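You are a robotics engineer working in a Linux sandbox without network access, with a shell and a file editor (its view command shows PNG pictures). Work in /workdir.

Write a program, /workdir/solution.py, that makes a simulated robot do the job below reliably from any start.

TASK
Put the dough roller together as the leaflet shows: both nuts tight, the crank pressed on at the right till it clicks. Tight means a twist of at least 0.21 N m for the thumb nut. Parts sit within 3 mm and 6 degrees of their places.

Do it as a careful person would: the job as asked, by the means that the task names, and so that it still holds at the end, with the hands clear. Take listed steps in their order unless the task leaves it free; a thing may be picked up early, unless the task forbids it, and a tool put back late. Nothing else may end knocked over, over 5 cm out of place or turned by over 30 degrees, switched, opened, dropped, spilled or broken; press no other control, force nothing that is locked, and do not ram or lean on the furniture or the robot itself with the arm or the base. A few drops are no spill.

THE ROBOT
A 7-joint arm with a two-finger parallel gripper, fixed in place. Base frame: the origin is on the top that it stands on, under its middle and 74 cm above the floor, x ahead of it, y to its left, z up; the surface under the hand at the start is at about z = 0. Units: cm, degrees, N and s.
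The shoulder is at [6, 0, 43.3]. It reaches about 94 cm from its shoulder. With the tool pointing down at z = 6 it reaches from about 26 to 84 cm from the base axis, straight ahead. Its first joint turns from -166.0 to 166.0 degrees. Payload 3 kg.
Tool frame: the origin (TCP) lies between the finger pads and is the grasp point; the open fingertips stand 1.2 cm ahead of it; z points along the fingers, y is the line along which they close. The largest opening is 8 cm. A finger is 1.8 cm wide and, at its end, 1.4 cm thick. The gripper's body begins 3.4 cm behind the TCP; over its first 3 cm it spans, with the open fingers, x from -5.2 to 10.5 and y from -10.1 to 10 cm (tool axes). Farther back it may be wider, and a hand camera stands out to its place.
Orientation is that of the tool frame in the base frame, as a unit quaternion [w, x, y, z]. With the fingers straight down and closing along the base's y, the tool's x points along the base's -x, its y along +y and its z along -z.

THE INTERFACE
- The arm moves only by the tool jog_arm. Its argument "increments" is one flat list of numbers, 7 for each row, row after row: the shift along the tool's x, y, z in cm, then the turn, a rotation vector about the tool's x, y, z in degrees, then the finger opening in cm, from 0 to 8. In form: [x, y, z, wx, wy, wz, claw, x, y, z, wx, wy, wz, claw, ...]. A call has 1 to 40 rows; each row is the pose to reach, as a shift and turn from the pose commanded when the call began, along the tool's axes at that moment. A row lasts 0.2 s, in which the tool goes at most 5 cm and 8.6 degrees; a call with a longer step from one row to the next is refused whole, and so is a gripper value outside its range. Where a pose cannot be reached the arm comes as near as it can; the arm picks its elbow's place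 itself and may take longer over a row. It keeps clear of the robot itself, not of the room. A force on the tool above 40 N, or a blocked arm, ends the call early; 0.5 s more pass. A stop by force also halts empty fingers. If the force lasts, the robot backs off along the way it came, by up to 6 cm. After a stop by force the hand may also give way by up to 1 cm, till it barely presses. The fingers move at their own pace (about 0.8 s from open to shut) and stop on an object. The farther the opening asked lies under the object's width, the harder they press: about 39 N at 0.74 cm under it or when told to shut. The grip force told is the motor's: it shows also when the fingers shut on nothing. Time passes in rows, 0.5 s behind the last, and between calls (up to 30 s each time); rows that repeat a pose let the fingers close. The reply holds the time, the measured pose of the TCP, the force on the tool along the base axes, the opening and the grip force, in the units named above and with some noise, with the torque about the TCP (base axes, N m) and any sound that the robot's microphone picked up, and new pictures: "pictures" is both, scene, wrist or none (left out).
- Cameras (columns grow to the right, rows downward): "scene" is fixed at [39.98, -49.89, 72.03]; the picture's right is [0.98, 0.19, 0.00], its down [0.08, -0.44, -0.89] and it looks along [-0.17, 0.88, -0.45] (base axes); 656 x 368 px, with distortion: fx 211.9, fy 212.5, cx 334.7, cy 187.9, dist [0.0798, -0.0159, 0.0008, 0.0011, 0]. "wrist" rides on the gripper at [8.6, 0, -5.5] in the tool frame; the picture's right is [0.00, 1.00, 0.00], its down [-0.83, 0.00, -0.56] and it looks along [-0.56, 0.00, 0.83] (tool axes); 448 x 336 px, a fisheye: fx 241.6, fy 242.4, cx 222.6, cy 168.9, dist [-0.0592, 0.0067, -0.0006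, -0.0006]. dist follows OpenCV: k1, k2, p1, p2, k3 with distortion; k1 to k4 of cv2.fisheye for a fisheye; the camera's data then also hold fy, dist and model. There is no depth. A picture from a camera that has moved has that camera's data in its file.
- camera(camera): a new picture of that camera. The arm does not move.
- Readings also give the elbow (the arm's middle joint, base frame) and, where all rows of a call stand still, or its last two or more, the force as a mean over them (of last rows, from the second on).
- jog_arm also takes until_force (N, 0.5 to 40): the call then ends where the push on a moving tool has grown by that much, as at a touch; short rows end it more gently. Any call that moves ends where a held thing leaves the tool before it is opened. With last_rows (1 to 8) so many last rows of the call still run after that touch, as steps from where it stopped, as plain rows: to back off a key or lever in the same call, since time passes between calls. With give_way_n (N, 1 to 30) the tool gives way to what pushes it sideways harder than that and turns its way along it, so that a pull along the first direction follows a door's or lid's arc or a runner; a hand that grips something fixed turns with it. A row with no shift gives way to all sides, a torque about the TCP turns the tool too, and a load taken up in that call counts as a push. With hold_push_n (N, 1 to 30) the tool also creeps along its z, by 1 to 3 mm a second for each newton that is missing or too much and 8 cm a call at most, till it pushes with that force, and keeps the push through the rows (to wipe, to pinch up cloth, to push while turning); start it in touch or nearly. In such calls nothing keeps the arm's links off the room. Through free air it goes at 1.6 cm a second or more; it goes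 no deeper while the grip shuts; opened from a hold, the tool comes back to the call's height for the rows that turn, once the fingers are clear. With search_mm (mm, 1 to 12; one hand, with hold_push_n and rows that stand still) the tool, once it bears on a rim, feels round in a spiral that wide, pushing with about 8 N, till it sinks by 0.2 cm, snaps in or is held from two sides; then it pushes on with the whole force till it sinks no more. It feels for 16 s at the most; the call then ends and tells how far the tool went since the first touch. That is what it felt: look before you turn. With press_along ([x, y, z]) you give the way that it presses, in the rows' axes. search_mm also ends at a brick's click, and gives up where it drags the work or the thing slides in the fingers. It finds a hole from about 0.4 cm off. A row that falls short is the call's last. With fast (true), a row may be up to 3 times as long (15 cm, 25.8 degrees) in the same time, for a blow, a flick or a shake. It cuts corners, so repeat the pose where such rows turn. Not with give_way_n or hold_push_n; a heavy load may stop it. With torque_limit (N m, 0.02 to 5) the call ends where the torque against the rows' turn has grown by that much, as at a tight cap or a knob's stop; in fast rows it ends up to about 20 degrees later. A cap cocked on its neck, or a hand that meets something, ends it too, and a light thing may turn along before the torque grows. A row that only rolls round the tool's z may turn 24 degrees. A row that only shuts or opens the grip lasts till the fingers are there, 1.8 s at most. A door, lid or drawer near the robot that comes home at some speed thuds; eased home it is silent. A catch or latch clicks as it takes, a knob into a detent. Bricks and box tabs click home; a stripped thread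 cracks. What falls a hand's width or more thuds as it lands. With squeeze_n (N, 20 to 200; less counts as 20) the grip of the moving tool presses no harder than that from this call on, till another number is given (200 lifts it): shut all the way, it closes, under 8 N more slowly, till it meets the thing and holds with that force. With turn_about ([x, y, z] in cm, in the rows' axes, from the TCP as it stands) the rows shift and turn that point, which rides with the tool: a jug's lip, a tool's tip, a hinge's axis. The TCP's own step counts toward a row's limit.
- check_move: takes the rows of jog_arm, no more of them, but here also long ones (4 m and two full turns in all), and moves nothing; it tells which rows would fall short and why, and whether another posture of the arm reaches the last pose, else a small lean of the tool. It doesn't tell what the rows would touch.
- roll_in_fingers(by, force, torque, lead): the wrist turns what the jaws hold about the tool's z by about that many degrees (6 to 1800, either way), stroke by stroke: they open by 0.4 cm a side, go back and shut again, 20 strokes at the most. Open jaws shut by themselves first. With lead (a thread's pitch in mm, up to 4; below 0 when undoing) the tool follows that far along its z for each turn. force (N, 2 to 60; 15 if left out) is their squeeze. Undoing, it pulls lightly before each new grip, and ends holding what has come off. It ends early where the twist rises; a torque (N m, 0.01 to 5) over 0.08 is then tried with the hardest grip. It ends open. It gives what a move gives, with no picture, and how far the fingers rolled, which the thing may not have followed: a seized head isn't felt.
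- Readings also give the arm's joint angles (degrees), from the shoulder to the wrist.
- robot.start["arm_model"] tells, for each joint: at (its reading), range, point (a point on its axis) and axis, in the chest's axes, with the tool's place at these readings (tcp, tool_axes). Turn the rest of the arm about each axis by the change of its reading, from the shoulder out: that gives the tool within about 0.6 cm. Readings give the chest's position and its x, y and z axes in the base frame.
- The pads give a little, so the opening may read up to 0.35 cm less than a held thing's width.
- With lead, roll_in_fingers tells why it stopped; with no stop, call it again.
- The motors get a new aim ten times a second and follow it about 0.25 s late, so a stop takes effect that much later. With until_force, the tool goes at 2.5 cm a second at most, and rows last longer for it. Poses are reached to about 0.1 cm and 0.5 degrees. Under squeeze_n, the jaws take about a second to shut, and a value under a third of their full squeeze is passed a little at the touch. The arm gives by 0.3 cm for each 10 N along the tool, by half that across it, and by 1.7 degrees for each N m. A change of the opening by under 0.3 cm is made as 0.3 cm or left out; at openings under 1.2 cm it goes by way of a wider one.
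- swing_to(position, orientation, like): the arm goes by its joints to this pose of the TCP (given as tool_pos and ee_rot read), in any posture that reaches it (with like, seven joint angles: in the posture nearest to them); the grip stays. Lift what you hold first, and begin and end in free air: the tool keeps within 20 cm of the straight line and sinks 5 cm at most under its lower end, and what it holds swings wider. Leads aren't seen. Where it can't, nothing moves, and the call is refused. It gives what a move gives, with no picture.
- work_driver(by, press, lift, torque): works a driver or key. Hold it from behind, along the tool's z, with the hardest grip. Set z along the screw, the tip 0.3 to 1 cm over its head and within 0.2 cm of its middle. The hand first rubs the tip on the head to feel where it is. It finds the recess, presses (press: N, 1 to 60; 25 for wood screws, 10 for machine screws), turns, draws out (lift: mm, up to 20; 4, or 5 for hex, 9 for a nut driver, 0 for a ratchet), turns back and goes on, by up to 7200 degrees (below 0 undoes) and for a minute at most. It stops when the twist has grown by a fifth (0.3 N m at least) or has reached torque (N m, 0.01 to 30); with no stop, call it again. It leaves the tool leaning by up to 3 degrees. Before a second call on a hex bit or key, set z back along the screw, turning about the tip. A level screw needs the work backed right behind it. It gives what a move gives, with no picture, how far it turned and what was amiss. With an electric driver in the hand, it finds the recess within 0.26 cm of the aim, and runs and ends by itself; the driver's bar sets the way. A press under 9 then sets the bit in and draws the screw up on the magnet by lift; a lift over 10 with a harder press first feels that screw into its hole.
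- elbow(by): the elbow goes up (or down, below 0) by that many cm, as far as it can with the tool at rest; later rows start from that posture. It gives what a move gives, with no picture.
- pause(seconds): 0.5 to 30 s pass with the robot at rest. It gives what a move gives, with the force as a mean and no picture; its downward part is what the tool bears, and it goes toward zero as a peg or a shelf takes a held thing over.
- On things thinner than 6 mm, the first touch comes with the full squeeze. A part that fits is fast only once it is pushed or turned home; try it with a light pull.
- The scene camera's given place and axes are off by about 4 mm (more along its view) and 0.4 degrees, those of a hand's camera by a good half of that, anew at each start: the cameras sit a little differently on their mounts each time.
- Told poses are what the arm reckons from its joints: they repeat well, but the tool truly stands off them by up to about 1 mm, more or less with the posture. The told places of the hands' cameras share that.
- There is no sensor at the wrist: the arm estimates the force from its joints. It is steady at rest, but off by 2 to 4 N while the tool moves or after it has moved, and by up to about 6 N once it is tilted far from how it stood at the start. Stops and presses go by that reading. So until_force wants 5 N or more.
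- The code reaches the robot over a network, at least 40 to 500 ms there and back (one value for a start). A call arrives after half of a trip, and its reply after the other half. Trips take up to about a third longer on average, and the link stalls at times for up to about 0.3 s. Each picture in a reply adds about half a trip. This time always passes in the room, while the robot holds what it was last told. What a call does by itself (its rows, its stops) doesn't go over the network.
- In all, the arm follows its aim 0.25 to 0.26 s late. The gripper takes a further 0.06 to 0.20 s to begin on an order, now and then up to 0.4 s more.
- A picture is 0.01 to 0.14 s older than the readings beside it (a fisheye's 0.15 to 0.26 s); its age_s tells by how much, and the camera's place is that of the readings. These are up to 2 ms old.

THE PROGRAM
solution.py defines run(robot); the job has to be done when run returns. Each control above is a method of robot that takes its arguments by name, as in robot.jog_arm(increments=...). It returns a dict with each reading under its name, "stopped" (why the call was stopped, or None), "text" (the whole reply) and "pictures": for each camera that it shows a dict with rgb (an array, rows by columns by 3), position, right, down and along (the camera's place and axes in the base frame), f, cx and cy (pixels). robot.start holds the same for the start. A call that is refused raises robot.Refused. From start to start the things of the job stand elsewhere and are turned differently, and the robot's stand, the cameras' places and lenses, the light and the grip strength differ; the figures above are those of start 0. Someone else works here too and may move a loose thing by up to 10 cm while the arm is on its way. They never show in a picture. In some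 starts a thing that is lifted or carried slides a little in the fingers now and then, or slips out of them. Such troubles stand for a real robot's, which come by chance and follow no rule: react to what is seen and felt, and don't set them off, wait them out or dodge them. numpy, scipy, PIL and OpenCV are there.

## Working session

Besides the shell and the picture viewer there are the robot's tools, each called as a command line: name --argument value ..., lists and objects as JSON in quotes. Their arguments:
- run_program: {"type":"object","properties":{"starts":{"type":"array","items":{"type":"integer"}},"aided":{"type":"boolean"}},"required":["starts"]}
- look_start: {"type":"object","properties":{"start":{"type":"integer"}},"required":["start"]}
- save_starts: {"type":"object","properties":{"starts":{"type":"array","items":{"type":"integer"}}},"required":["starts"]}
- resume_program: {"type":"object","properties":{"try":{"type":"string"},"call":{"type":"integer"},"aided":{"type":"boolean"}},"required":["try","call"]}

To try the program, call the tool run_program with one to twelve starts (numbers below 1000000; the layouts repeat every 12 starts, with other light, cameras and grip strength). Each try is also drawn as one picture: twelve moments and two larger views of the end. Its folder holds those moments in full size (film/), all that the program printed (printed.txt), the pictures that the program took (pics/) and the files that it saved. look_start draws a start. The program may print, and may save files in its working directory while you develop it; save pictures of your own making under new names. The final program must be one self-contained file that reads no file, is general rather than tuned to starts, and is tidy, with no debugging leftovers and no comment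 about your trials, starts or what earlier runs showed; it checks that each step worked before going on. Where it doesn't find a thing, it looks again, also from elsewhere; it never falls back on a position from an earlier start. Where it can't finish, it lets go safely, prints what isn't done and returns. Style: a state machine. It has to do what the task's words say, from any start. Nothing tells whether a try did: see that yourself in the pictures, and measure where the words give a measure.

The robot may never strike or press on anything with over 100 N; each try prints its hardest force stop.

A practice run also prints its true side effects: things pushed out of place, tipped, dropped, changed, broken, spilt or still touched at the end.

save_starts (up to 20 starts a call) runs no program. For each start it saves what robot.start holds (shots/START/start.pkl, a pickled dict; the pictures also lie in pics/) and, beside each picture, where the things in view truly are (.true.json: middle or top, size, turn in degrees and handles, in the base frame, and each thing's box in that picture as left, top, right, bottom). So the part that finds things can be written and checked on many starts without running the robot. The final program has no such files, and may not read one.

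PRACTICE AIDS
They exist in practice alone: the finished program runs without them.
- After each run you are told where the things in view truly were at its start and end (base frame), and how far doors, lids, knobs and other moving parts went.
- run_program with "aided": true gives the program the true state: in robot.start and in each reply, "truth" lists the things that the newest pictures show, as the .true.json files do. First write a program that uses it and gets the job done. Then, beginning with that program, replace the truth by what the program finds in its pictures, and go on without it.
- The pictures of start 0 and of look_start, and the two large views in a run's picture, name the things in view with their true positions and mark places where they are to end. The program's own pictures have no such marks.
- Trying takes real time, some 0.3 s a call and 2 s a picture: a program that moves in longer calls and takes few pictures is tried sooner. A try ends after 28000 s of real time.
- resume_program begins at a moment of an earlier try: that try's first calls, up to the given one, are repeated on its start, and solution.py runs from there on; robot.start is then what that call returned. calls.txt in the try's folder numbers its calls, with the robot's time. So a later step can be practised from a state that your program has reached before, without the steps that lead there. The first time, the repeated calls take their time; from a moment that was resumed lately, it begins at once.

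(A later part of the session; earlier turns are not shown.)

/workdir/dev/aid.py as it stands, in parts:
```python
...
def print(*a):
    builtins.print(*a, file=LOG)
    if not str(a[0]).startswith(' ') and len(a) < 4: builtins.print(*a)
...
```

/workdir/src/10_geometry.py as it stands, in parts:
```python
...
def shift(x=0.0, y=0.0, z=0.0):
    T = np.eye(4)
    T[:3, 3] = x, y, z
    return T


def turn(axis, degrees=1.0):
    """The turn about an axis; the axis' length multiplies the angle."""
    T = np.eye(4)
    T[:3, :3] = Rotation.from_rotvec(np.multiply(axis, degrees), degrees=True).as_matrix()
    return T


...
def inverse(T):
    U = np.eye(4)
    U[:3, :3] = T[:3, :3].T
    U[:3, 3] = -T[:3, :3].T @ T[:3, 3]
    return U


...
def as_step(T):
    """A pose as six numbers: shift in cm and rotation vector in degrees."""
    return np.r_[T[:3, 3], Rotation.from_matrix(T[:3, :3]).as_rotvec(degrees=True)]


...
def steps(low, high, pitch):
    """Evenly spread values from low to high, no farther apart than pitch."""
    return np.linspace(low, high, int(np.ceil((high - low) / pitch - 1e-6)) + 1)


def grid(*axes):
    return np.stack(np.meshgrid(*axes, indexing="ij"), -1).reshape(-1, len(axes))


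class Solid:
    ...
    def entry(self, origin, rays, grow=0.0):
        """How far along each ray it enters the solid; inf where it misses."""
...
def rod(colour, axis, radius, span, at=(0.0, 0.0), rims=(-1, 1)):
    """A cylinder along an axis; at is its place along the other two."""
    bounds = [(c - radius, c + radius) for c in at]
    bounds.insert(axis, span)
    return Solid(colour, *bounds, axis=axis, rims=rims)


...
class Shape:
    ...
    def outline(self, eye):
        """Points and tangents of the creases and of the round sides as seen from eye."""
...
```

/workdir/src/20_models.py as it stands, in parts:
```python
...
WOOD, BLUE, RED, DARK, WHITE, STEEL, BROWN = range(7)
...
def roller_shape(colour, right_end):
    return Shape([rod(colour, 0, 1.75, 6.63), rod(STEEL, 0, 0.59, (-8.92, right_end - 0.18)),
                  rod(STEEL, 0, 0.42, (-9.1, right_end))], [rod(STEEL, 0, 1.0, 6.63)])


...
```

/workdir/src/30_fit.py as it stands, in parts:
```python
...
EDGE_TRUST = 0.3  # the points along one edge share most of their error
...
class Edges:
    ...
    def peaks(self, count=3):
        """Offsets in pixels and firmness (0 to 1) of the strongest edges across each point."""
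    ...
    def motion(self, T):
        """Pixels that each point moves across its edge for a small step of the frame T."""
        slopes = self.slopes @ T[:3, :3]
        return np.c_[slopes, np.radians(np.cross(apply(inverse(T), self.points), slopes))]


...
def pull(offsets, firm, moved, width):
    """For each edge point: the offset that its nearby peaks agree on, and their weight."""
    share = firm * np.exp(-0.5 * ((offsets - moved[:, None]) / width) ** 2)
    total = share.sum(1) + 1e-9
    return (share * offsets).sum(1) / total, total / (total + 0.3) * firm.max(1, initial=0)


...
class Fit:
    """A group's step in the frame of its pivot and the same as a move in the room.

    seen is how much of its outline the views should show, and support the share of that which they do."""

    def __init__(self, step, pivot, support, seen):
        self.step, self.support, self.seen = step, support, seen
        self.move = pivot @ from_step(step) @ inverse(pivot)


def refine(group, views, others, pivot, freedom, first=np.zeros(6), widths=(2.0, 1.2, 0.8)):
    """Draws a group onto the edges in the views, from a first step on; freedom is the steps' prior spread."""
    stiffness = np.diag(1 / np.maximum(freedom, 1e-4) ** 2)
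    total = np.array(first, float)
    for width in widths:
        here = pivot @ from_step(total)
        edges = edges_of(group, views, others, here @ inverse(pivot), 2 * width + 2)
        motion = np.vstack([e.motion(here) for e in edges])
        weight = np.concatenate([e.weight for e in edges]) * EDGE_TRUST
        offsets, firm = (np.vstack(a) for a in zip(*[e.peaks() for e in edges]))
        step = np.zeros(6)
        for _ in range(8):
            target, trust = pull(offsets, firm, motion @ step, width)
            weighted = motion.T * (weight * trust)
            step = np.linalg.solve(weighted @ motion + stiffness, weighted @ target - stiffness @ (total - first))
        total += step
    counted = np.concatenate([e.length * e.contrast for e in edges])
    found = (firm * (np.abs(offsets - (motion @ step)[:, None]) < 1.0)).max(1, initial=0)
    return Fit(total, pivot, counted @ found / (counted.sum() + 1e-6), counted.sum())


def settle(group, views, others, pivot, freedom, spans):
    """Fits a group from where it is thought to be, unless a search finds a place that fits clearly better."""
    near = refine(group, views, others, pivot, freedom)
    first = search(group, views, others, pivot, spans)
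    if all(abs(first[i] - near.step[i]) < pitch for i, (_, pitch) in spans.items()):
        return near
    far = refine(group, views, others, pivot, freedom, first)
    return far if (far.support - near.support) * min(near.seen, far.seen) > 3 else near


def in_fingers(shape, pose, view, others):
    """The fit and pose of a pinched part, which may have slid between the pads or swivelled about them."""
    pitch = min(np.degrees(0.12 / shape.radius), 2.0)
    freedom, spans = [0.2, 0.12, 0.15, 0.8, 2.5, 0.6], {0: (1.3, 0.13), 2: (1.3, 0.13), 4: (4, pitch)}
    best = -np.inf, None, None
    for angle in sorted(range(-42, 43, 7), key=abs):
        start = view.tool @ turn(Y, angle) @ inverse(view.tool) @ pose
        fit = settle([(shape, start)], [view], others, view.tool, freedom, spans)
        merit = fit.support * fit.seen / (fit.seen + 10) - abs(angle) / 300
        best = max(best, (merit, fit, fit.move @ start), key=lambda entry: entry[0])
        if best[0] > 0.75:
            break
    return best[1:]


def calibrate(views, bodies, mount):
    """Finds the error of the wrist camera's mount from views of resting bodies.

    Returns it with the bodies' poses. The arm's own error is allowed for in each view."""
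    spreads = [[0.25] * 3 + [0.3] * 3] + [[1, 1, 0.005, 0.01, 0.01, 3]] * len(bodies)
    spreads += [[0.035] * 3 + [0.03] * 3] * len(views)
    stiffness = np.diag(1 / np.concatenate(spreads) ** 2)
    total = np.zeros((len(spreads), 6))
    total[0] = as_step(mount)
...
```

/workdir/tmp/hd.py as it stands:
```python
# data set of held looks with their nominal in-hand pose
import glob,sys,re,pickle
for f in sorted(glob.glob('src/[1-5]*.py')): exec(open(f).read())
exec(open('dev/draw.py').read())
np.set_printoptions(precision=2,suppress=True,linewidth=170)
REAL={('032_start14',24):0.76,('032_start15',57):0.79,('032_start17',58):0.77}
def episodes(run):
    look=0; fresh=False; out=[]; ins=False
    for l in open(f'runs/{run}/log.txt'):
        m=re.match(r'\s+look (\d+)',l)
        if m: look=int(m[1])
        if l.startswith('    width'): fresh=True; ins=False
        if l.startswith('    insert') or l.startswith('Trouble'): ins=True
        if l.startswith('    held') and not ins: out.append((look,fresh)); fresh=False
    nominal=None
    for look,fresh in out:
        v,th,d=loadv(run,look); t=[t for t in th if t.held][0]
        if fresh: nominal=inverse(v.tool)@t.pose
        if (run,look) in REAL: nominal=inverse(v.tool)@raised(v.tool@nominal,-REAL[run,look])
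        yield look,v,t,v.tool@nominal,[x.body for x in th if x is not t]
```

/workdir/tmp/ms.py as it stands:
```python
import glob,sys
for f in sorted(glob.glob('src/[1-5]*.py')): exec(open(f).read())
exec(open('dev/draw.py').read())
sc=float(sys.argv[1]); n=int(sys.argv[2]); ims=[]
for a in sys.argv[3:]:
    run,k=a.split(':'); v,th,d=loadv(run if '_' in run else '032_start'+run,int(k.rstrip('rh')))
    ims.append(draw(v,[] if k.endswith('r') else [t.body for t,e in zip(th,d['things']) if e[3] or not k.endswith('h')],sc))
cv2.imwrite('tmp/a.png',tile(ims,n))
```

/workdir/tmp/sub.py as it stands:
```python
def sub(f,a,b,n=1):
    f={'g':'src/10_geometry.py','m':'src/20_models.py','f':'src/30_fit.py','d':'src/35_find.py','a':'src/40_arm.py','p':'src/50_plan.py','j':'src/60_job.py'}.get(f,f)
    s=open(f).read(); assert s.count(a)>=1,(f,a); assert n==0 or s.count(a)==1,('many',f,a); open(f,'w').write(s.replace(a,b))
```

```bash
cd /workdir && for s in 12 13 14 15 16 17 18 19 20 21 22 23; do grep -h "fin r\|insert\|felt" runs/032_start$s/log.txt | awk '/fin r/{n=$1" "$2" "$3; next} /insert True/{print n, $0; next} /felt/{print "      ", $0}' | cut -c1-125 | sed 's/stopped in row [0-9]*: //'; done | head -90
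```

```text
right lower bearing     insert True [0.04 0.01 9.81] [ 0.3 -0.7  0.3]
           felt [ 0.03 -0.03  1.8 ] [-0.6 -0.6  1.5] None
right lower bearing     insert True [0.01 0.01 0.06] [-0.9 -0.4  1.2]
left lower bearing     insert True [0.08 0.04 0.01] [ 0.7 -0.8  1.4]
plain roller fin     insert True [0.06 0.07 0.26] [ 0.2 -0.3 -0.1]
rear shelf fin     insert True [ 0.06  0.05 -0.05] [0.2 0.2 0.6]
right lower bearing     insert True [ 0.   -0.02  0.1 ] [-3.6 -0.8  3.4]
left lower bearing     insert True [ 0.02 -0.01  9.83] [-1.6 -0.7  3.2]
           felt [-0.07  0.03  2.74] [-1.3  0.7  1.1] it sank and bears again, or is held from two sides; t
plain roller fin     insert True [-0.05  0.05  0.06] [-1.6 -0.1 -0.4]
front shelf fin     insert True [-0.02 -0.08 -0.08] [-1.4  1.5  2.7]
drive roller fin     insert True [0.02 0.01 1.37] [-1.6 -0.2  1.6]
           felt [-0.92  0.59  0.61] [-1.7  0.6 -0.3] it sank and bears again, or is held from two sides; t
drive roller fin     insert True [-0.93  0.59  0.61] [-2.   1.3 -1. ]
           felt [-0.88  0.87 -0.02] [-0.6  0.3 -1.4] it sank and bears again, or is held from two sides; t
drive roller fin     insert True [-0.87  0.86 -0.02] [-0.2  0.2 -1.7]
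right top block     insert True [ 0.05 -0.06 -0.06] [-1.  -0.3  2.6]
left top block     insert True [-0.01  0.03  0.01] [-1.1  0.7  0.7]
right thumb nut     insert True [-0.02  0.01 -0.  ] [-0.3 -0.9  2. ]
left thumb nut     insert True [ 0.04 -0.16 -0.01] [-1.6 -3.8  2.4]
right lower bearing     insert True [ 0.04 -0.03  0.07] [ 1.7 -1.4  0.9]
left lower bearing     insert True [-0.   -0.02  0.05] [0.  0.4 1.7]
plain roller fin     insert True [-0.02 -0.01 -0.03] [ 1.2  1.  -1.9]
front shelf fin     insert True [ 0.01 -0.06 -0.04] [1.6 0.  2.2]
right upper bearing     insert True [0.02 0.02 6.09] [ 0.7 -0.1  1. ]
           felt [0.01 0.12 1.68] [ 0.5 -0.6  0.9] it sank and bears again, or is held from two sides; the 
drive roller fin     insert True [0.03 0.04 0.05] [ 0.6 -1.  -2.4]
right top block     insert True [0.07 0.01 4.14] [0.2 0.  1.7]
           felt [ 0.04  0.1  -0.02] [ 0.4 -0.5  1.4] it sank and bears again, or is held from two sides; t
right top block     insert True [ 0.04  0.09 -0.02] [ 0.4 -0.2  0.7]
left top block     insert True [ 0.05 -0.02 -0.02] [0.8 0.4 1.7]
tie bar fin     insert True [ 0.01 -0.02  2.53] [0.8 1.4 2. ]
           felt [-0.09  0.23 -0.12] [1.3 0.1 1.8] it sank and bears again, or is held from two sides; the 
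right thumb nut     insert True [-0.01 -0.03 -0.01] [1.2 1.2 0.9]
left thumb nut     insert True [-0.04  0.06 -0.  ] [0.3 1.  3.8]
left lower bearing     insert True [ 0.01 -0.02  9.82] [1.9 4.5 0.3]
           felt [-0.03 -0.05  1.76] [1.6 3.8 0.7] None
left lower bearing     insert True [-0.02 -0.04  0.06] [1.6 3.9 0.4]
plain roller fin     insert True [-0.02 -0.01  0.07] [ 1.   2.4 -3.3]
rear shelf fin     insert True [ 0.04 -0.06 -0.03] [ 0.1  1.2 -0.6]
left upper bearing     insert True [ 0.04 -0.01  0.  ] [4.  3.6 1.2]
drive roller fin     insert True [-0.06  0.07  2.23] [ 3.1  2.5 -4. ]
           felt [-0.4   0.16  1.33] [ 0.3  1.8 -3. ] it sank and bears again, or is held from two sides; t
drive roller fin     insert True [-0.4   0.17  1.33] [ 0.6  1.6 -3.7]
           felt [-1.28  0.2   0.6 ] [-0.2  2.5 -3.2] it sank and bears again, or is held from two sides; t
drive roller fin     insert True [-1.28  0.19  0.6 ] [-0.1  2.7 -4.9]
           felt [-1.32  0.52 -0.02] [ 1.4  3.6 -3. ] it sank and bears again, or is held from two sides; t
drive roller fin     insert True [-1.32  0.52 -0.02] [ 1.9  3.3 -3.7]
left top block     insert True [ 0.02 -0.05  2.41] [ 1.6  0.9 -0.5]
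           felt [0.09 0.   0.  ] [-0.4  0.9  0.1] it sank and bears again, or is held from two sides; the 
left top block     insert True [ 0.12 -0.02  0.  ] [-0.4  1.7  0.3]
tie bar fin     insert True [-0.01 -0.02  2.36] [ 0.6  2.9 -0.4]
           felt [-0.02 -0.01  0.61] [ 0.6  3.9 -0.9] it sank and bears again, or is held from two sides; t
tie bar fin     insert True [-0.02 -0.01  0.61] [0.5 3.6 0. ]
           felt [-0.03  0.13 -0.25] [ 0.8  3.4 -1. ] it sank and bears again, or is held from two sides; t
right thumb nut     insert True [ 0.02 -0.01  0.85] [0.9 3.4 1.9]
           felt [-0.06  0.02 -0.07] [2.5 2.5 1.9] it sank and bears again, or is held from two sides; the c
left thumb nut     insert True [-0.03  0.    0.06] [ 0.7  1.3 -0.3]
right lower bearing     insert True [ 0.04 -0.01  0.07] [ 1.4 -0.1  0.6]
left lower bearing     insert True [0.02 0.02 0.07] [1.1 0.7 1.8]
plain roller fin     insert True [0.03 0.02 0.05] [ 0.  -0.1  0.9]
front shelf fin     insert True [ 0.08  0.01 -0.07] [0.5 0.2 1. ]
drive roller fin     insert True [ 0.02 -0.03  0.15] [ 0.1 -0.7 -0.4]
right top block     insert True [-0.01 -0.03 -0.  ] [0.9 0.2 1.6]
left top block     insert True [ 0.01 -0.06  0.01] [ 0.3 -0.9  0.8]
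tie bar fin     insert True [-0.01 -0.03 -0.05] [ 0.7 -2.7  0.6]
right thumb nut     insert True [-0.01  0.02  0.01] [0.9 0.8 1.4]
left thumb nut     insert True [ 0.04 -0.   -0.  ] [-0.5 -0.6  1.9]
right lower bearing     insert True [0.   0.03 0.11] [ 0.2  1.3 -0.9]
left lower bearing     insert True [-0.02  0.    0.08] [-0.1  1.3 -0.5]
plain roller fin     insert True [ 0.05 -0.01  0.05] [ 1.4  1.5 -2.3]
right upper bearing     insert True [-0.01  0.03  7.77] [ 1.4  0.7 -0.6]
           felt [ 0.12 -0.21  1.44] [ 0.7  1.5 -0.4] it sank and bears again, or is held from two sides; t
drive roller fin     insert True [-0.1  -0.01  0.72] [ 1.2  1.  -4.5]
           felt [0.01 0.06 0.02] [ 0.2  1.  -3.7] it sank and bears again, or is held from two sides; the 
drive roller fin     insert True [0.09 0.11 0.03] [ 1.   2.  -4.1]
right top block     insert True [ 0.07  0.03 -0.02] [-0.1  1.5  1.3]
left top block     insert True [-0.04 -0.02  4.14] [-0.3  0.7 -0.2]
           felt [ 0.17 -0.   -0.08] [-0.9  1.   1.1] it sank and bears again, or is held from two sides; t
left top block     insert True [ 0.18 -0.   -0.08] [-0.7  0.9 -0.1]
right thumb nut     insert True [ 0.02 -0.03 -0.06] [ 1.1  1.3 -0.9]
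left thumb nut     insert True [ 0.08 -0.16 -0.07] [ 0.8 -1.2 -1.2]
right lower bearing     insert True [ 0.05 -0.04  0.04] [ 0.8  0.6 -0.1]
left lower bearing     insert True [-0.01  0.    9.83] [1.7 0.1 1.9]
           felt [-0.02  0.    1.83] [2.  0.4 0.9] None
left lower bearing     insert True [-0.02 -0.01  0.07] [2.  0.1 1.3]
plain roller fin     insert True [ 0.06 -0.03  0.11] [ 0.9  0.4 -0.2]
rear shelf fin     insert True [-0.03  0.03  0.61] [-0.9  3.   2. ]
           felt [-0.27 -0.01  0.19] [ 1.9 -0.3  1.3] it sank and bears again, or is held from two sides; t
rear shelf fin     insert True [-0.27 -0.01  0.2 ] [0.4 0.  3.4]
```

```bash
cd /workdir && for s in 14 15 16 17 18 19 21 22 23 13; do echo == $s; awk '/^drive roller/{p=1} /^right top/{p=0} p' runs/032_start$s/log.txt | grep -v "locate\|width" | cut -c1-120 | head -24; done | head -150
```

```text
== 14
drive roller fin r33 w 3.5 [0.  0.  0.3] lean 22 cam+1 short 0.0 cost 0.4 0.8 0.6
    look 40 t=442
    look 41 t=454
    held drive roller sup 0.61 seen 136 [ 0.06  0.03 -0.11  0.05 -1.61 -0.09] match -1.61
    look 42 t=467
    held drive roller sup 0.74 seen 100 [ 0.09 -0.    0.02 -0.13  1.96  0.17] match 1.96
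    base  sup 0.81 seen 178 [ 0.08 -0.02 -0.01  0.   -0.01  0.15] 
    insert True [0.03 0.04 0.05] [ 0.6 -1.  -2.4]
    look 43 t=478
    verify drive roller sup 0.67 seen 121 [ 0.08 -0.03  0.03  0.    0.12  0.01] 
== 15
drive roller fin r30 w 3.5 [0.  0.  0.3] lean 12 cam+1 short 0.0 cost 0.2 2.3 0.0
    look 44 t=417
    look 45 t=428
    held drive roller sup 0.57 seen 139 [ 0.06  0.05 -0.09 -0.01  1.44  0.  ] match 1.44
    look 46 t=439
    held drive roller sup 0.78 seen 175 [ 0.65 -0.01  0.04 -0.04 -1.84  0.14] match -1.84
    base  sup 0.86 seen 166 [-0.05  0.02  0.03  0.   -0.01  0.05] 
    look 47 t=446
    held drive roller sup 0.73 seen 128 [ 0.39 -0.    0.09  0.01  0.41 -0.02] match 0.41
    base  sup 0.79 seen 186 [-0.02 -0.   -0.01 -0.   -0.    0.01] 
    insert True [-0.06  0.07  2.23] [ 3.1  2.5 -4. ]
    look 48 t=450
    held drive roller sup 0.74 seen 128 [ 0.25 -0.    0.06  0.07 -1.17 -0.17] match -1.17
    felt [-0.4   0.16  1.33] [ 0.3  1.8 -3. ] stopped in row 10: it sank and bears again, or is held from two sides; the
    insert True [-0.4   0.17  1.33] [ 0.6  1.6 -3.7]
    look 49 t=455
    held drive roller sup 0.60 seen 131 [-0.01 -0.    0.03  0.09 -4.36 -0.21] match -4.36
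    felt [-1.28  0.2   0.6 ] [-0.2  2.5 -3.2] stopped in row 10: it sank and bears again, or is held from two sides; the
    insert True [-1.28  0.19  0.6 ] [-0.1  2.7 -4.9]
    look 50 t=473
    held drive roller sup 0.56 seen 114 [-0.02  0.01 -0.05 -0.06  0.64  0.1 ] match 0.64
    felt [-1.32  0.52 -0.02] [ 1.4  3.6 -3. ] stopped in row 10: it sank and bears again, or is held from two sides; the
    insert True [-1.32  0.52 -0.02] [ 1.9  3.3 -3.7]
    look 51 t=487
== 16
drive roller fin r32 w 3.5 [0.  0.  0.3] lean 22 cam+1 short 0.0 cost 0.4 1.1 0.6
    look 43 t=431
    look 44 t=442
    held drive roller sup 0.52 seen 132 [-0.   -0.02  0.23 -0.11  2.9   0.16] match 2.90
    look 45 t=452
    held drive roller sup 0.76 seen 97 [ 0.14  0.02 -0.33  0.08 -2.26 -0.15] match -2.26
    base  sup 0.77 seen 183 [-0.03 -0.01 -0.    0.02 -0.01  0.06] 
    insert True [ 0.02 -0.03  0.15] [ 0.1 -0.7 -0.4]
    look 46 t=462
    verify drive roller sup 0.70 seen 124 [ 0.06  0.    0.13  0.    0.66 -0.09] 
== 17
drive roller fin r30 w 3.5 [0.  0.  0.3] lean 22 cam+1 short 0.0 cost 0.4 1.4 0.6
    look 44 t=411
    look 45 t=421
    held drive roller sup 0.57 seen 135 [ 0.03  0.05 -0.02  0.08  1.43 -0.13] match 1.43
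    look 46 t=432
    held drive roller sup 0.68 seen 99 [ 0.25 -0.   -0.05 -0.09 -2.35  0.14] match -2.35
    base  sup 0.80 seen 175 [-0.02 -0.03 -0.01 -0.01 -0.   -0.07] 
    insert True [-0.1  -0.01  0.72] [ 1.2  1.  -4.5]
    look 47 t=437
    held drive roller sup 0.59 seen 95 [-0.21 -0.01 -0.01  0.27 -1.27 -0.36] match -1.27
    felt [0.01 0.06 0.02] [ 0.2  1.  -3.7] stopped in row 10: it sank and bears again, or is held from two sides; the co
    insert True [0.09 0.11 0.03] [ 1.   2.  -4.1]
    look 48 t=445
    verify drive roller sup 0.61 seen 125 [ 0.13  0.02  0.02  0.    0.52 -0.01] 
== 18
drive roller fin r34 w 3.5 [0.  0.  0.3] lean 22 cam+1 short 0.0 cost 0.4 0.7 0.6
    look 49 t=510
    look 50 t=520
    held drive roller sup 0.54 seen 139 [ 0.05  0.02 -0.08 -0.16  1.22  0.21] match 1.22
    look 51 t=530
    held drive roller sup 0.53 seen 102 [ 0.09 -0.01 -0.01 -0.03 -0.39  0.04] match -0.39
    base  sup 0.73 seen 190 [ 0.01 -0.05 -0.03  0.01  0.01  0.12] 
    insert True [0.02 0.04 0.03] [ 0.5 -0.5 -1.5]
    look 52 t=540
    verify drive roller sup 0.67 seen 125 [0.07 0.03 0.06 0.   0.48 0.19] 
== 19
drive roller fin r30 w 3.5 [0.  0.  0.3] lean 12 cam+1 short 0.0 cost 0.2 2.3 0.0
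    look 39 t=385
    look 40 t=395
    held drive roller sup 0.49 seen 142 [ 0.1   0.03 -0.03  0.04  0.23 -0.12] match 0.23
    look 41 t=405
    held drive roller sup 0.68 seen 180 [ 0.57  0.    0.06 -0.03 -1.3   0.09] match -1.30
    base  sup 0.70 seen 163 [-0.08  0.02 -0.05  0.01 -0.01 -0.06] 
    look 42 t=416
    held drive roller sup 0.62 seen 131 [-0.57  0.01 -0.11  0.05  0.57 -0.14] match 0.57
    base  sup 0.67 seen 228 [ 0.03 -0.02  0.02  0.01 -0.02 -0.01] 
    look 43 t=426
    held drive roller sup 0.69 seen 180 [ 0.58 -0.    0.11 -0.02 -0.45  0.06] match -0.45
    base  sup 0.68 seen 159 [-0.01  0.02 -0.01  0.01 -0.02 -0.02] 
    look 44 t=436
    held drive roller sup 0.66 seen 131 [ 0.38  0.    0.13  0.01 -6.41 -0.05] match 0.59
    base  sup 0.66 seen 217 [ 0.   -0.02  0.03  0.01 -0.01  0.03] 
Trouble in 'align': stopped in row 2: the force on the tool changed by as much as was asked; the commanded pose now lies
    look 45 t=443
    look 46 t=447
    look 47 t=450
    look 48 t=454
    base  sup 0.62 seen 655 [-0.   -0.   -0.03  0.   -0.    0.  ] 
    look 49 t=461
    held drive roller sup 0.65 seen 93 [ 0.03  0.01 -0.11  0.06  5.49 -0.1 ] match -1.51
== 21
drive roller fin r34 w 3.5 [0.  0.  0.3] lean 12 cam+1 short 0.0 cost 0.2 0.5 0.0
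    look 39 t=378
    look 40 t=389
    held drive roller sup 0.69 seen 181 [ 0.06  0.06 -0.24 -0.06 -1.53  0.12] match -1.53
    look 41 t=399
    held drive roller sup 0.80 seen 123 [ 0.53  0.    0.15 -0.02 -5.49  0.12] match 1.51
    base  sup 0.75 seen 186 [-0.04  0.03  0.02  0.    0.   -0.06] 
    look 42 t=406
    held drive roller sup 0.81 seen 124 [ 0.3   0.    0.08  0.01 -6.66 -0.04] match 0.34
    base  sup 0.71 seen 195 [ 0.01 -0.02  0.    0.   -0.01 -0.07] 
    insert True [0.   0.02 1.36] [ 0.7 -0.4 -1.3]
    look 43 t=411
    held drive roller sup 0.58 seen 124 [ 0.    0.02  0.07  0.26 -3.87 -0.71] match -3.87
    felt [-0.22 -0.65 -0.01] [-0.1  0.3 -1.3] stopped in row 10: it sank and bears again, or is held from two sides; the
    insert True [-0.23 -0.66 -0.01] [ 0.   0.7 -2.4]
    look 44 t=426
    verify drive roller sup 0.72 seen 185 [ 0.09 -0.02  0.05  0.    0.73  0.08] 
== 22
drive roller fin r32 w 3.5 [0.  0.  0.3] lean 22 cam+1 short 0.0 cost 0.4 1.0 0.6
    look 52 t=491
    look 53 t=502
    held drive roller sup 0.61 seen 136 [ 0.11  0.02 -0.15 -0.08  5.44  0.08] match -1.56
    look 54 t=511
    held drive roller sup 0.67 seen 101 [ 0.05  0.    0.   -0.14  2.13  0.18] match 2.13
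    base  sup 0.74 seen 176 [-0.03  0.03 -0.02  0.   -0.01  0.07] 
    insert True [0.04 0.02 0.05] [ 0.5 -1.2 -1.1]
    look 55 t=521
    verify drive roller sup 0.76 seen 133 [0.1  0.03 0.06 0.   0.71 0.09] 
== 23
drive roller fin r33 w 3.5 [0.  0.  0.3] lean 12 cam+1 short 0.0 cost 0.2 1.9 0.0
    look 45 t=438
    look 46 t=450
    held drive roller sup 0.47 seen 150 [-0.01  0.03 -0.09  0.11 -0.74 -0.32] match -0.74
    look 47 t=460
    held drive roller sup 0.75 seen 157 [ 0.55  0.    0.1  -0.1   0.76  0.26] match 0.76
    base  sup 0.87 seen 165 [ 0.07  0.03 -0.04  0.01 -0.01 -0.09] 
    look 48 t=471
    held drive roller sup 0.71 seen 127 [ 0.37 -0.    0.09 -0.   -0.03  0.01] match -0.03
    base  sup 0.84 seen 210 [-0.02 -0.01  0.01  0.01 -0.01 -0.03] 
    insert True [-0.06  0.02  1.39] [ 2.7  1.7 -1.6]
    look 49 t=476
    held drive roller sup 0.59 seen 127 [-0.81  0.03 -0.13  0.24 -4.44 -0.65] match -4.44
    felt [-0.05 -0.03 -0.06] [ 1.9  0.5 -0.2] stopped in row 10: it sank and bears again, or is held from two sides; the
    insert False [-0.02 -0.02 -0.07] [1.2 0.8 4.1]
    look 50 t=498
    verify drive roller sup 0.72 seen 147 [-0.05 -0.05  0.05  0.    0.32 -0.26] 
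== 13
drive roller fin r38 w 3.5 [0.  0.  0.3] lean 12 cam+1 short 0.0 cost 0.2 0.5 0.0
    look 40 t=365
    look 41 t=375
    held drive roller sup 0.60 seen 153 [ 0.09  0.04 -0.17 -0.06 -0.78  0.12] match -0.78
```

```bash
cd /workdir && cp -r src src_032 && cat > tmp/e.py <<'EOF'
exec(open('tmp/sub.py').read())
s=open('src/30_fit.py').read()
a=s.index('def in_fingers'); b=s.index('def calibrate')
s=s[:a]+'''def in_fingers(shape, pose, view, others):
    """The fit and pose of a pinched part. It mostly sits as it did, may slide down, and seldom swivels."""
    freedom = [0.1, 0.1, 0.12, 0.6, 0.7, 0.5]

    def best_of(guesses):
        fits = [(refine([(shape, T)], [view], others, view.tool, freedom), T, doubt) for T, doubt in guesses]
        fit, T, _ = max(fits, key=lambda entry: entry[0].merit - entry[2])
        return fit, fit.move @ T

    fit, found = best_of([(pose, 0.0)] + [(shift(z=-slide) @ pose, 0.06 if slide > 0 else 0.15)
                                          for slide in (-0.8, -0.4, *steps(0.4, 2.4, 0.4))])
    if fit.merit < 0.4:
        other = best_of([(view.tool @ turn(Y, angle) @ inverse(view.tool) @ pose, abs(angle) / 300)
                         for angle in steps(-45, 45, np.degrees(0.5 / shape.radius))])
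        if other[0].merit > max(0.6, fit.merit + 0.3):
            return other
    return fit, found


'''+s[b:]
open('src/30_fit.py','w').write(s)
sub('f','''    seen is how much of its outline the views should show, and support the share of that which they do."""

    def __init__(self, step, pivot, support, seen):
        self.step, self.support, self.seen = step, support, seen
''','''    seen is how much of its outline the views should show, and support the share of that which they do.
    merit is that share with the faint creases counted in; it is less where little is seen."""

    def __init__(self, step, pivot, found, outline, weight):
        self.step, self.seen = step, outline.sum()
        self.support, self.merit = outline @ found / (self.seen + 1e-6), weight @ found / (weight.sum() + 5)
''')
sub('f','''        weight = np.concatenate([e.weight for e in edges]) * EDGE_TRUST
        offsets, firm = (np.vstack(a) for a in zip(*[e.peaks() for e in edges]))
        step = np.zeros(6)
        for _ in range(8):
            target, trust = pull(offsets, firm, motion @ step, width)
            weighted = motion.T * (weight * trust)
''','''        weight = np.concatenate([e.weight for e in edges])
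        offsets, firm = (np.vstack(a) for a in zip(*[e.peaks() for e in edges]))
        step = np.zeros(6)
        for _ in range(8):
            target, trust = pull(offsets, firm, motion @ step, width)
            weighted = motion.T * (weight * trust * EDGE_TRUST)
''')
sub('f','''    counted = np.concatenate([e.length * e.contrast for e in edges])
''','')
sub('f','''Fit(total, pivot, counted @ found / (counted.sum() + 1e-6), counted.sum())''','''Fit(total, pivot, found, np.concatenate([e.length * e.contrast for e in edges]), weight)''')
sub('f','''    return far if (far.support - near.support) * min(near.seen, far.seen) > 3 else near''','''    return far if far.support - near.support > 0.06 + 2 / (min(near.seen, far.seen) + 1) else near''')
sub('m','''                  rod(STEEL, 0, 0.42, (-9.1, right_end))], [rod(STEEL, 0, 1.0, 6.63)])''','''                  rod(STEEL, 0, 0.42, (-9.1, right_end)), rod(STEEL, 0, 0.85, 7.05, rims=())],
                 [rod(STEEL, 0, 1.0, 6.63)])''')
EOF
python tmp/e.py && cat > tmp/h3.py <<'EOF'
exec(open('tmp/hd.py').read())
import collections,time
R=collections.defaultdict(list)
for s in sys.argv[1:]:
    run='032_start'+s
    for look,v,t,nom,others in episodes(run):
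        fit,T=in_fingers(t.kind.shape,nom,v,others)
        st=as_step(inverse(v.tool)@T@inverse(nom)@v.tool)
        R[t.kind.name].append(np.r_[fit.merit,st])
        if np.abs(st[:3]).max()>0.22 or np.abs(st[3:]).max()>1.5: print(run,look,t.kind.name,'%.2f'%fit.merit,st)
for k,a in R.items():
    a=np.array(a); print('%-14s'%k,len(a),'merit',np.percentile(a[:,0],[0,50]),'mean',a[:,1:].mean(0),'sd',a[:,1:].std(0))
EOF
(python tmp/h3.py 12 13 14 15 16 17 > tmp/o1 & python tmp/h3.py 18 19 20 21 22 23 > tmp/o2; wait); cat tmp/o1 tmp/o2
```

```text
032_start12 26 plain roller 0.66 [-0.1   0.03  0.34  0.03 -0.48 -0.13]
032_start12 27 plain roller 0.71 [-0.13  0.03  0.3   0.01 -0.39 -0.05]
032_start12 35 dough shelf 0.62 [0.07 0.02 0.25 0.61 0.15 0.12]
032_start17 58 top block 0.87 [-0.29  0.07 -0.36  0.12  0.22 -0.07]
032_start17 59 top block 0.82 [-0.3   0.07 -0.35  0.12  0.19 -0.06]
bearing block  46 merit [0.71 0.87] mean [ 0.01  0.03 -0.05  0.06 -0.   -0.04] sd [0.03 0.02 0.04 0.14 0.13 0.1 ]
plain roller   19 merit [0.6  0.68] mean [ 0.04  0.03 -0.01  0.01  0.11 -0.04] sd [0.08 0.02 0.13 0.07 0.27 0.15]
dough shelf    24 merit [0.27 0.64] mean [-0.    0.03 -0.03 -0.13 -0.05  0.02] sd [0.03 0.02 0.07 0.36 0.19 0.15]
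drive roller   12 merit [0.45 0.65] mean [ 0.08  0.03 -0.1  -0.    0.14  0.03] sd [0.05 0.02 0.06 0.06 0.22 0.13]
top block      22 merit [0.7  0.86] mean [-0.05  0.03 -0.06  0.03  0.05 -0.03] sd [0.08 0.02 0.1  0.15 0.09 0.08]
tie bar        10 merit [0.69 0.79] mean [-0.03  0.03  0.02  0.   -0.13  0.02] sd [0.05 0.02 0.06 0.07 0.24 0.14]
thumb nut      21 merit [0.67 0.79] mean [ 0.    0.04 -0.05 -0.01  0.04 -0.  ] sd [0.02 0.02 0.06 0.02 0.27 0.01]
crank          15 merit [0.55 0.73] mean [ 0.03  0.04 -0.09 -0.1  -0.04 -0.02] sd [0.04 0.02 0.07 0.1  0.1  0.06]
032_start20 21 plain roller 0.67 [-0.17  0.02  0.23  0.03 -0.96 -0.05]
bearing block  44 merit [0.7  0.87] mean [ 0.    0.03 -0.07  0.08  0.02 -0.08] sd [0.04 0.02 0.05 0.12 0.12 0.09]
plain roller   14 merit [0.57 0.66] mean [ 0.02  0.04 -0.06 -0.02 -0.02  0.05] sd [0.09 0.02 0.12 0.04 0.39 0.14]
dough shelf    30 merit [0.39 0.61] mean [ 0.    0.03 -0.02 -0.07 -0.05  0.03] sd [0.02 0.02 0.05 0.19 0.15 0.09]
drive roller   15 merit [0.43 0.61] mean [ 0.1   0.03 -0.09 -0.02  0.11 -0.  ] sd [0.03 0.01 0.04 0.07 0.24 0.16]
top block      22 merit [0.63 0.79] mean [-0.04  0.03 -0.06  0.05  0.08 -0.04] sd [0.02 0.02 0.05 0.07 0.11 0.04]
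tie bar        8 merit [0.61 0.78] mean [ 0.01  0.03  0.05  0.01 -0.21 -0.07] sd [0.04 0.01 0.03 0.04 0.21 0.1 ]
thumb nut      18 merit [0.62 0.77] mean [-0.01  0.04 -0.09 -0.02  0.01  0.  ] sd [0.02 0.02 0.02 0.05 0.16 0.02]
crank          7 merit [0.58 0.67] mean [ 0.03  0.05 -0.13 -0.23 -0.06 -0.02] sd [0.03 0.02 0.05 0.14 0.07 0.05]
```

```bash
cd /workdir && grep -n -B6 -A12 "look 58" runs/032_start17/log.txt | cut -c1-130; grep -n -A8 "look 26 " runs/032_start12/log.txt | cut -c1-130
```

```text
185-    look 56 t=526
186-    locate top block sup 0.74 seen 77 [ 0.2   0.24 -0.01  0.    0.   -1.85] match 0.42
187-left top block fin r60 w 5.8 [-0.    0.    0.89] lean 0 cam+0 short 0.0 cost 0.0 0.0 0.5
188-    look 57 t=535
189-    locate top block sup 0.67 seen 86 [ 0.29 -0.04 -0.01  0.    0.    0.06] match 0.56
190-    width 5.76 5.8 33.2
191:    look 58 t=545
192-    held top block sup 0.95 seen 76 [-0.46  0.04  0.62  0.13 -0.01 -0.06] match -0.01
193-    look 59 t=553
194-    held top block sup 0.96 seen 76 [ 0.    0.01 -0.    0.01 -0.06  0.01] match -0.06
195-    base  sup 0.74 seen 455 [-0.11  0.06  0.05 -0.01  0.01 -0.22] 
196-    insert True [-0.04 -0.02  4.14] [-0.3  0.7 -0.2]
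197-    look 60 t=556
198-    held top block sup 0.91 seen 77 [ 0.02  0.   -0.01  0.06 -0.29 -0.02] match -0.29
199-    felt [ 0.17 -0.   -0.08] [-0.9  1.   1.1] stopped in row 10: it sank and bears again, or is held from two sides; the comma
200-    insert True [ 0.18 -0.   -0.08] [-0.7  0.9 -0.1]
201-    look 61 t=567
202-    verify top block sup 0.82 seen 88 [-0.06  0.08 -0.   -0.32  0.25 -0.05] 
203-tie bar fin r79 w 2.2 [0.   0.   1.45] lean 0 cam+0 short 0.0 cost 0.5 0.0 0.1
95:    look 26 t=248
96-    held plain roller sup 0.78 seen 192 [ 0.32 -0.01  0.58 -0.02  1.55  0.06] match 1.55
97-    base  sup 0.73 seen 488 [-0.14 -0.04  0.03 -0.01  0.03 -0.09] 
98-    look 27 t=263
99-    held plain roller sup 0.76 seen 152 [-0.44  0.   -0.22 -0.01 -1.28  0.02] match -1.28
100-    base  sup 0.68 seen 537 [ 0.07  0.03 -0.02 -0.01 -0.01 -0.06] 
101-    insert True [0.06 0.07 0.26] [ 0.2 -0.3 -0.1]
102-    look 28 t=272
103-    verify plain roller sup 0.68 seen 211 [-0.13 -0.05  0.17 -0.    0.38  0.1 ] 
```

```bash
cd /workdir && grep -n -B7 -A9 "look 24 " runs/032_start14/log.txt | cut -c1-130; grep -n -B7 -A9 "look 57 " runs/032_start15/log.txt | cut -c1-130;  grep -n -B14 "look 56 " runs/032_start17/log.txt | cut -c1-130; awk -F't=' '{split($2,a," "); if (a[1]>525 && a[1]<556) print}' runs/032_start17/moves.txt | cut -c1-170
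```

```text
84-    insert True [-0.02 -0.01 -0.03] [ 1.2  1.  -1.9]
85-    look 22 t=239
86-    verify plain roller sup 0.72 seen 190 [ 0.01 -0.02  0.05 -0.   -0.18 -0.2 ] 
87-rear shelf fin r46 w 0.54 [6.11 0.   6.05] lean 0 cam+0 short 0.0 cost 0.3 0.5 0.5
88-    look 23 t=251
89-    locate dough shelf sup 0.81 seen 190 [ 0.08  0.08  0.02 -0.   -0.   -0.67] match 0.81
90-    width 0.54 0.54 34.1
91:    look 24 t=263
92-    held dough shelf sup 0.81 seen 171 [-0.07  0.05  0.76 -1.03 -0.04  0.56] match -0.04
93-    look 25 t=274
94-    held dough shelf sup 0.65 seen 162 [ 0.03  0.01 -0.02 -0.12 -0.16 -0.16] match -0.16
95-    base  sup 0.76 seen 540 [-0.06 -0.09 -0.01 -0.01 -0.02 -0.06] 
96-    insert False [ 0.05  0.02 -0.14] [ 2.6 -0.1  3.5]
97-    look 26 t=284
98-    verify dough shelf sup 0.68 seen 196 [-0.02  0.   -0.01  0.11 -0.09  0.54] 
99-front shelf fin r68 w 0.54 [6.11 0.   6.05] lean 0 cam+0 short 0.0 cost 0.3 0.5 0.0
100-    look 27 t=295
185-    insert False [ 0.07 -0.05 -0.02] [1.3 1.9 5.7]
186-    look 55 t=523
187-    verify top block sup 0.85 seen 91 [-0.03  0.04  0.03 -0.13  0.05 -0.11] 
188-left top block fin r76 w 5.8 [-0.   -0.    1.46] lean 0 cam+0 short 0.0 cost 0.3 0.0 0.4
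189-    look 56 t=532
190-    locate top block sup 0.89 seen 82 [ 0.06  0.02  0.    0.    0.   -0.51] match 0.71
191-    width 5.78 5.8 42.7
192:    look 57 t=542
193-    held top block sup 0.97 seen 83 [ 0.04  0.03  0.79  0.53  1.18 -0.24] match 1.18
194-    look 58 t=550
195-    held top block sup 0.97 seen 83 [ 0.05  0.   -0.02  0.09 -1.4  -0.07] match -1.40
196-    base  sup 0.80 seen 428 [-0.1  -0.09  0.04 -0.01 -0.02  0.08] 
197-    insert True [ 0.02 -0.05  2.41] [ 1.6  0.9 -0.5]
198-    look 59 t=555
199-    held top block sup 0.80 seen 96 [-0.01 -0.    0.01 -0.03  0.41  0.02] match 0.41
200-    felt [0.09 0.   0.  ] [-0.4  0.9  0.1] stopped in row 10: it sank and bears again, or is held from two sides; the commande
201-    insert True [ 0.12 -0.02  0.  ] [-0.4  1.7  0.3]
171-    look 51 t=478
172-    held top block sup 0.98 seen 77 [-0.03  0.    0.01 -0.04 -0.12  0.01] match -0.12
173-    base  sup 0.81 seen 201 [ 0.03 -0.01 -0.05 -0.    0.    0.08] 
174-    insert True [ 0.07  0.03 -0.02] [-0.1  1.5  1.3]
175-    look 52 t=489
176-    verify top block sup 0.90 seen 76 [ 0.04 -0.01 -0.04  0.04  0.04  0.07] 
177-left top block fin r79 w 1.8 [0.   1.9  1.74] lean 43 cam+1 short 0.0 cost 1.8 0.0 0.4
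178-    look 53 t=498
179-    locate top block sup 0.81 seen 66 [ 0.09 -0.06  0.   -0.   -0.   -0.09] match 0.64
180-    width 1.74 1.8 33.2
181-    look 54 t=508
182-    held top block sup 0.93 seen 29 [-0.09  0.04  0.04 -0.09 -0.66  0.04] match -7.66
183-    look 55 t=517
184-    held top block sup 0.91 seen 29 [-0.01 -0.    0.01  0.    0.02 -0.  ] match 0.02
185:    look 56 t=526
244 t=525.4 jog_arm {} [ 58.34 -11.97   8.88] F [-0.9  1.9 -2.6] T [ 0.02 -0.05 -0.14] w 3.63 0.1  
245 t=526.2 jog_arm {'pictures': 'wrist'} [ 58.35 -11.97   8.86] F [-0.9  1.9 -2.6] T [ 0.02 -0.04 -0.14] w 3.63 0.0  
246 t=527.1 jog_arm {} [ 58.31 -11.88   8.98] F [-2.2  1.4 -2.3] T [ 0.   -0.19 -0.27] w 3.63 0.1  
247 t=532.7 swing_to {} [ 58.16 -13.67   8.56] F [ 0.3  0.6 -1.9] T [-0.03  0.04 -0.11] w 3.63 0.0  
248 t=534.1 jog_arm {} [ 58.16 -13.67   8.55] F [ 0.4  0.6 -1.9] T [-0.04  0.03 -0.11] w 7.62 0.0  
249 t=534.9 jog_arm {'pictures': 'wrist'} [ 58.16 -13.67   8.55] F [ 0.4  0.6 -1.8] T [-0.03  0.03 -0.11] w 7.62 0.2  
250 t=539.3 jog_arm {'until_force': 8} [ 58.51 -13.73   1.52] F [-0.2  0.3 -0.6] T [-0.13 -0.02 -0.11] w 7.62 0.2  
251 t=540.6 jog_arm {} [ 58.5  -13.72   1.52] F [-0.1  0.3 -0.4] T [-0.13 -0.01 -0.11] w 5.76 33.2  
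252 t=544.2 jog_arm {'until_force': 14} [ 58.21 -13.68   8.54] F [ 0.3  1.9 -0.6] T [-0.19  0.18 -0.19] w 5.76 33.3  
253 t=545.0 jog_arm {'pictures': 'wrist'} [ 58.21 -13.68   8.52] F [ 0.   2.2 -0.9] T [-0.21  0.16 -0.19] w 5.76 32.1  
254 t=546.8 jog_arm {} [ 58.15 -13.5   16.06] F [ 0.4  0.1 -0.8] T [-0.13  0.05 -0.11] w 5.76 32.8  
255 t=551.0 swing_to {} [45.34 -0.38 16.09] F [-0.1  1.  -1.3] T [ 0.04 -0.11 -0.16] w 5.76 33.5  
256 t=552.0 jog_arm {'until_force': 10} [45.29 -0.39 15.58] F [-0.5  0.7 -0.3] T [-0.01 -0.05 -0.1 ] w 5.76 33.0  
257 t=552.8 jog_arm {'pictures': 'wrist'} [45.3  -0.39 15.59] F [-0.5  0.7 -0.3] T [-0.01 -0.05 -0.1 ] w 5.76 33.4  
258 t=553.7 jog_arm {'until_force': 10} [45.22 -0.46 15.58] F [-1.8  1.1  0. ] T [-0.06 -0.16 -0.15] w 5.76 32.9  
259 t=555.5 jog_arm {'until_force': 7} [45.17 -0.4  14.53] F [-0.3  0.7 -0.2] T [-0.04 -0.12 -0.12] w 5.76 32.9  stopped in row 6: the force on the tool changed by as muc
```

```bash
cd /workdir && cat > tmp/e.py <<'EOF'
exec(open('tmp/sub.py').read())
s=open('src/30_fit.py').read()
a=s.index('def in_fingers'); b=s.index('def calibrate')
s=s[:a]+'''def in_fingers(shape, pose, view, others):
    """The fit and pose of a pinched part. It mostly sits as it did, may slide down, and seldom swivels."""
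    def best_of(guesses, play):
        fits = [(refine([(shape, T)], [view], others, view.tool, [play, 0.1, play, 0.6, 0.7, 0.5]), T, doubt)
                for T, doubt in guesses]
        fit, T, doubt = max(fits, key=lambda entry: entry[0].merit - entry[2])
        return fit.merit - doubt, fit, fit.move @ T

    level = np.cross(view.tool[:3, 1], Z)
    slides = [(0, down) for down in (-0.6, *steps(0.4, 2.4, 0.4))] + list(grid((-0.5, 0.5), (0.6, 1.2)))
    best = max(best_of([(pose, 0.0)], 0.1),
               best_of([(shift(*(aside * level - down * Z)) @ pose, 0.08 + 0.1 * (aside != 0 or down < 0))
                        for aside, down in slides], 0.25), key=lambda entry: entry[0])
    if best[0] < 0.4:
        swivelled = best_of([(view.tool @ turn(Y, angle) @ inverse(view.tool) @ pose, abs(angle) / 300)
                             for angle in steps(-45, 45, np.degrees(0.5 / shape.radius))], 0.25)
        if swivelled[0] > max(0.55, best[0] + 0.25):
            best = swivelled
    return best[1:]


'''+s[b:]
open('src/30_fit.py','w').write(s)
sub('tmp/hd.py','''REAL={('032_start14',24):0.76,('032_start15',57):0.79,('032_start17',58):0.77}''','REAL={}')
EOF
python tmp/e.py; time (python tmp/h3.py 12 13 14 15 16 17 > tmp/o1 & python tmp/h3.py 18 19 20 21 22 23 > tmp/o2; wait); grep -h 032_ tmp/o1 tmp/o2
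```

```text
032_start12 26 plain roller 0.65 [-0.09  0.03  0.31  0.03 -0.57 -0.13]
032_start12 27 plain roller 0.72 [-0.12  0.03  0.27  0.02 -0.57 -0.07]
032_start12 35 dough shelf 0.62 [0.09 0.02 0.22 0.72 0.14 0.18]
032_start14 24 dough shelf 0.69 [-0.02  0.06  0.68 -1.29  0.    0.31]
032_start14 25 dough shelf 0.64 [-0.07  0.07  0.78 -0.87 -0.03  0.39]
032_start15 57 top block 0.86 [ 0.03  0.02  0.72  0.46  0.11 -0.26]
032_start15 58 top block 0.87 [ 0.05  0.02  0.69  0.44 -0.13 -0.27]
032_start17 58 top block 0.87 [-0.44  0.07  0.52  0.15  0.11 -0.08]
032_start17 59 top block 0.84 [-0.46  0.07  0.53  0.15  0.05 -0.06]
real	0m28.469s
user	0m55.148s
sys	0m0.096s
```

```bash
cd /workdir && grep -n -A14 "^tie bar" runs/032_start16/log.txt | grep "look\|tie bar [fS]\|Trouble" | cut -c1-120 | head -30; grep -n -A8 "^tie bar" runs/032_start14/log.txt | grep "look\|tie bar [fS]\|Trouble" | cut -c1-120 | head
```

```text
191:tie bar fin r73 w 2.2 [ 0.   -0.    1.45] lean 0 cam+0 short 0.0 cost 0.5 0.1 0.1
192-    look 55 t=558
195-Trouble in 'grasp': the fingers did not shut on the tie bar as they should
196-    look 56 t=576
197-    look 57 t=579
198-    look 58 t=584
199-    look 59 t=588
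208:tie bar fin r69 w 2.2 [-2.    0.    1.61] lean 12 cam+1 short 0.0 cost 1.2 2.8 0.1
209-    look 60 t=613
211-Trouble in 'grasp': stopped in row 15: the force on the tool changed by as much as was asked; the commanded pose now
212-    look 61 t=627
213-    look 62 t=630
214-    look 63 t=634
215-    look 64 t=638
223:tie bar fin r69 w 2.2 [-4.    0.    1.44] lean 0 cam+0 short 0.0 cost 1.3 2.7 0.1
224-    look 65 t=664
226-Trouble in 'grasp': stopped in row 16: the force on the tool changed by as much as was asked; the commanded pose now
227-    look 66 t=678
228-    look 67 t=682
229-    look 68 t=687
230-    look 69 t=690
238:tie bar fin r69 w 2.2 [-2.    0.    1.44] lean 0 cam+0 short 0.0 cost 0.9 2.7 0.1
239-    look 70 t=715
241-Trouble in 'grasp': stopped in row 15: the force on the tool changed by as much as was asked; the commanded pose now
242-    look 71 t=726
243-    look 72 t=730
244-    look 73 t=735
245-    look 74 t=738
253:tie bar fin r69 w 2.2 [-0.    0.    1.61] lean 12 cam+1 short 0.0 cost 0.8 2.8 0.1
254-    look 75 t=766
179:tie bar fin r87 w 2.2 [-5.5   0.    1.44] lean 0 cam+0 short 0.0 cost 1.6 2.7 0.1
180-    look 53 t=612
182-Trouble in 'grasp': stopped in row 16: the force on the tool changed by as much as was asked; the commanded pose now
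183-    look 54 t=627
184-    look 55 t=632
185-    look 56 t=638
186-    look 57 t=642
194:tie bar fin r87 w 2.2 [-5.5   0.    1.45] lean 0 cam+0 short 0.0 cost 1.6 2.7 0.1
195-    look 58 t=668
197-Trouble in 'grasp': stopped in row 17: the force on the tool changed by as much as was asked; the commanded pose now
```

```bash
cd /workdir && python tmp/ms.py 1.6 2 16:60 16:65r 14:53 14:54
```

```text
(no output)
```

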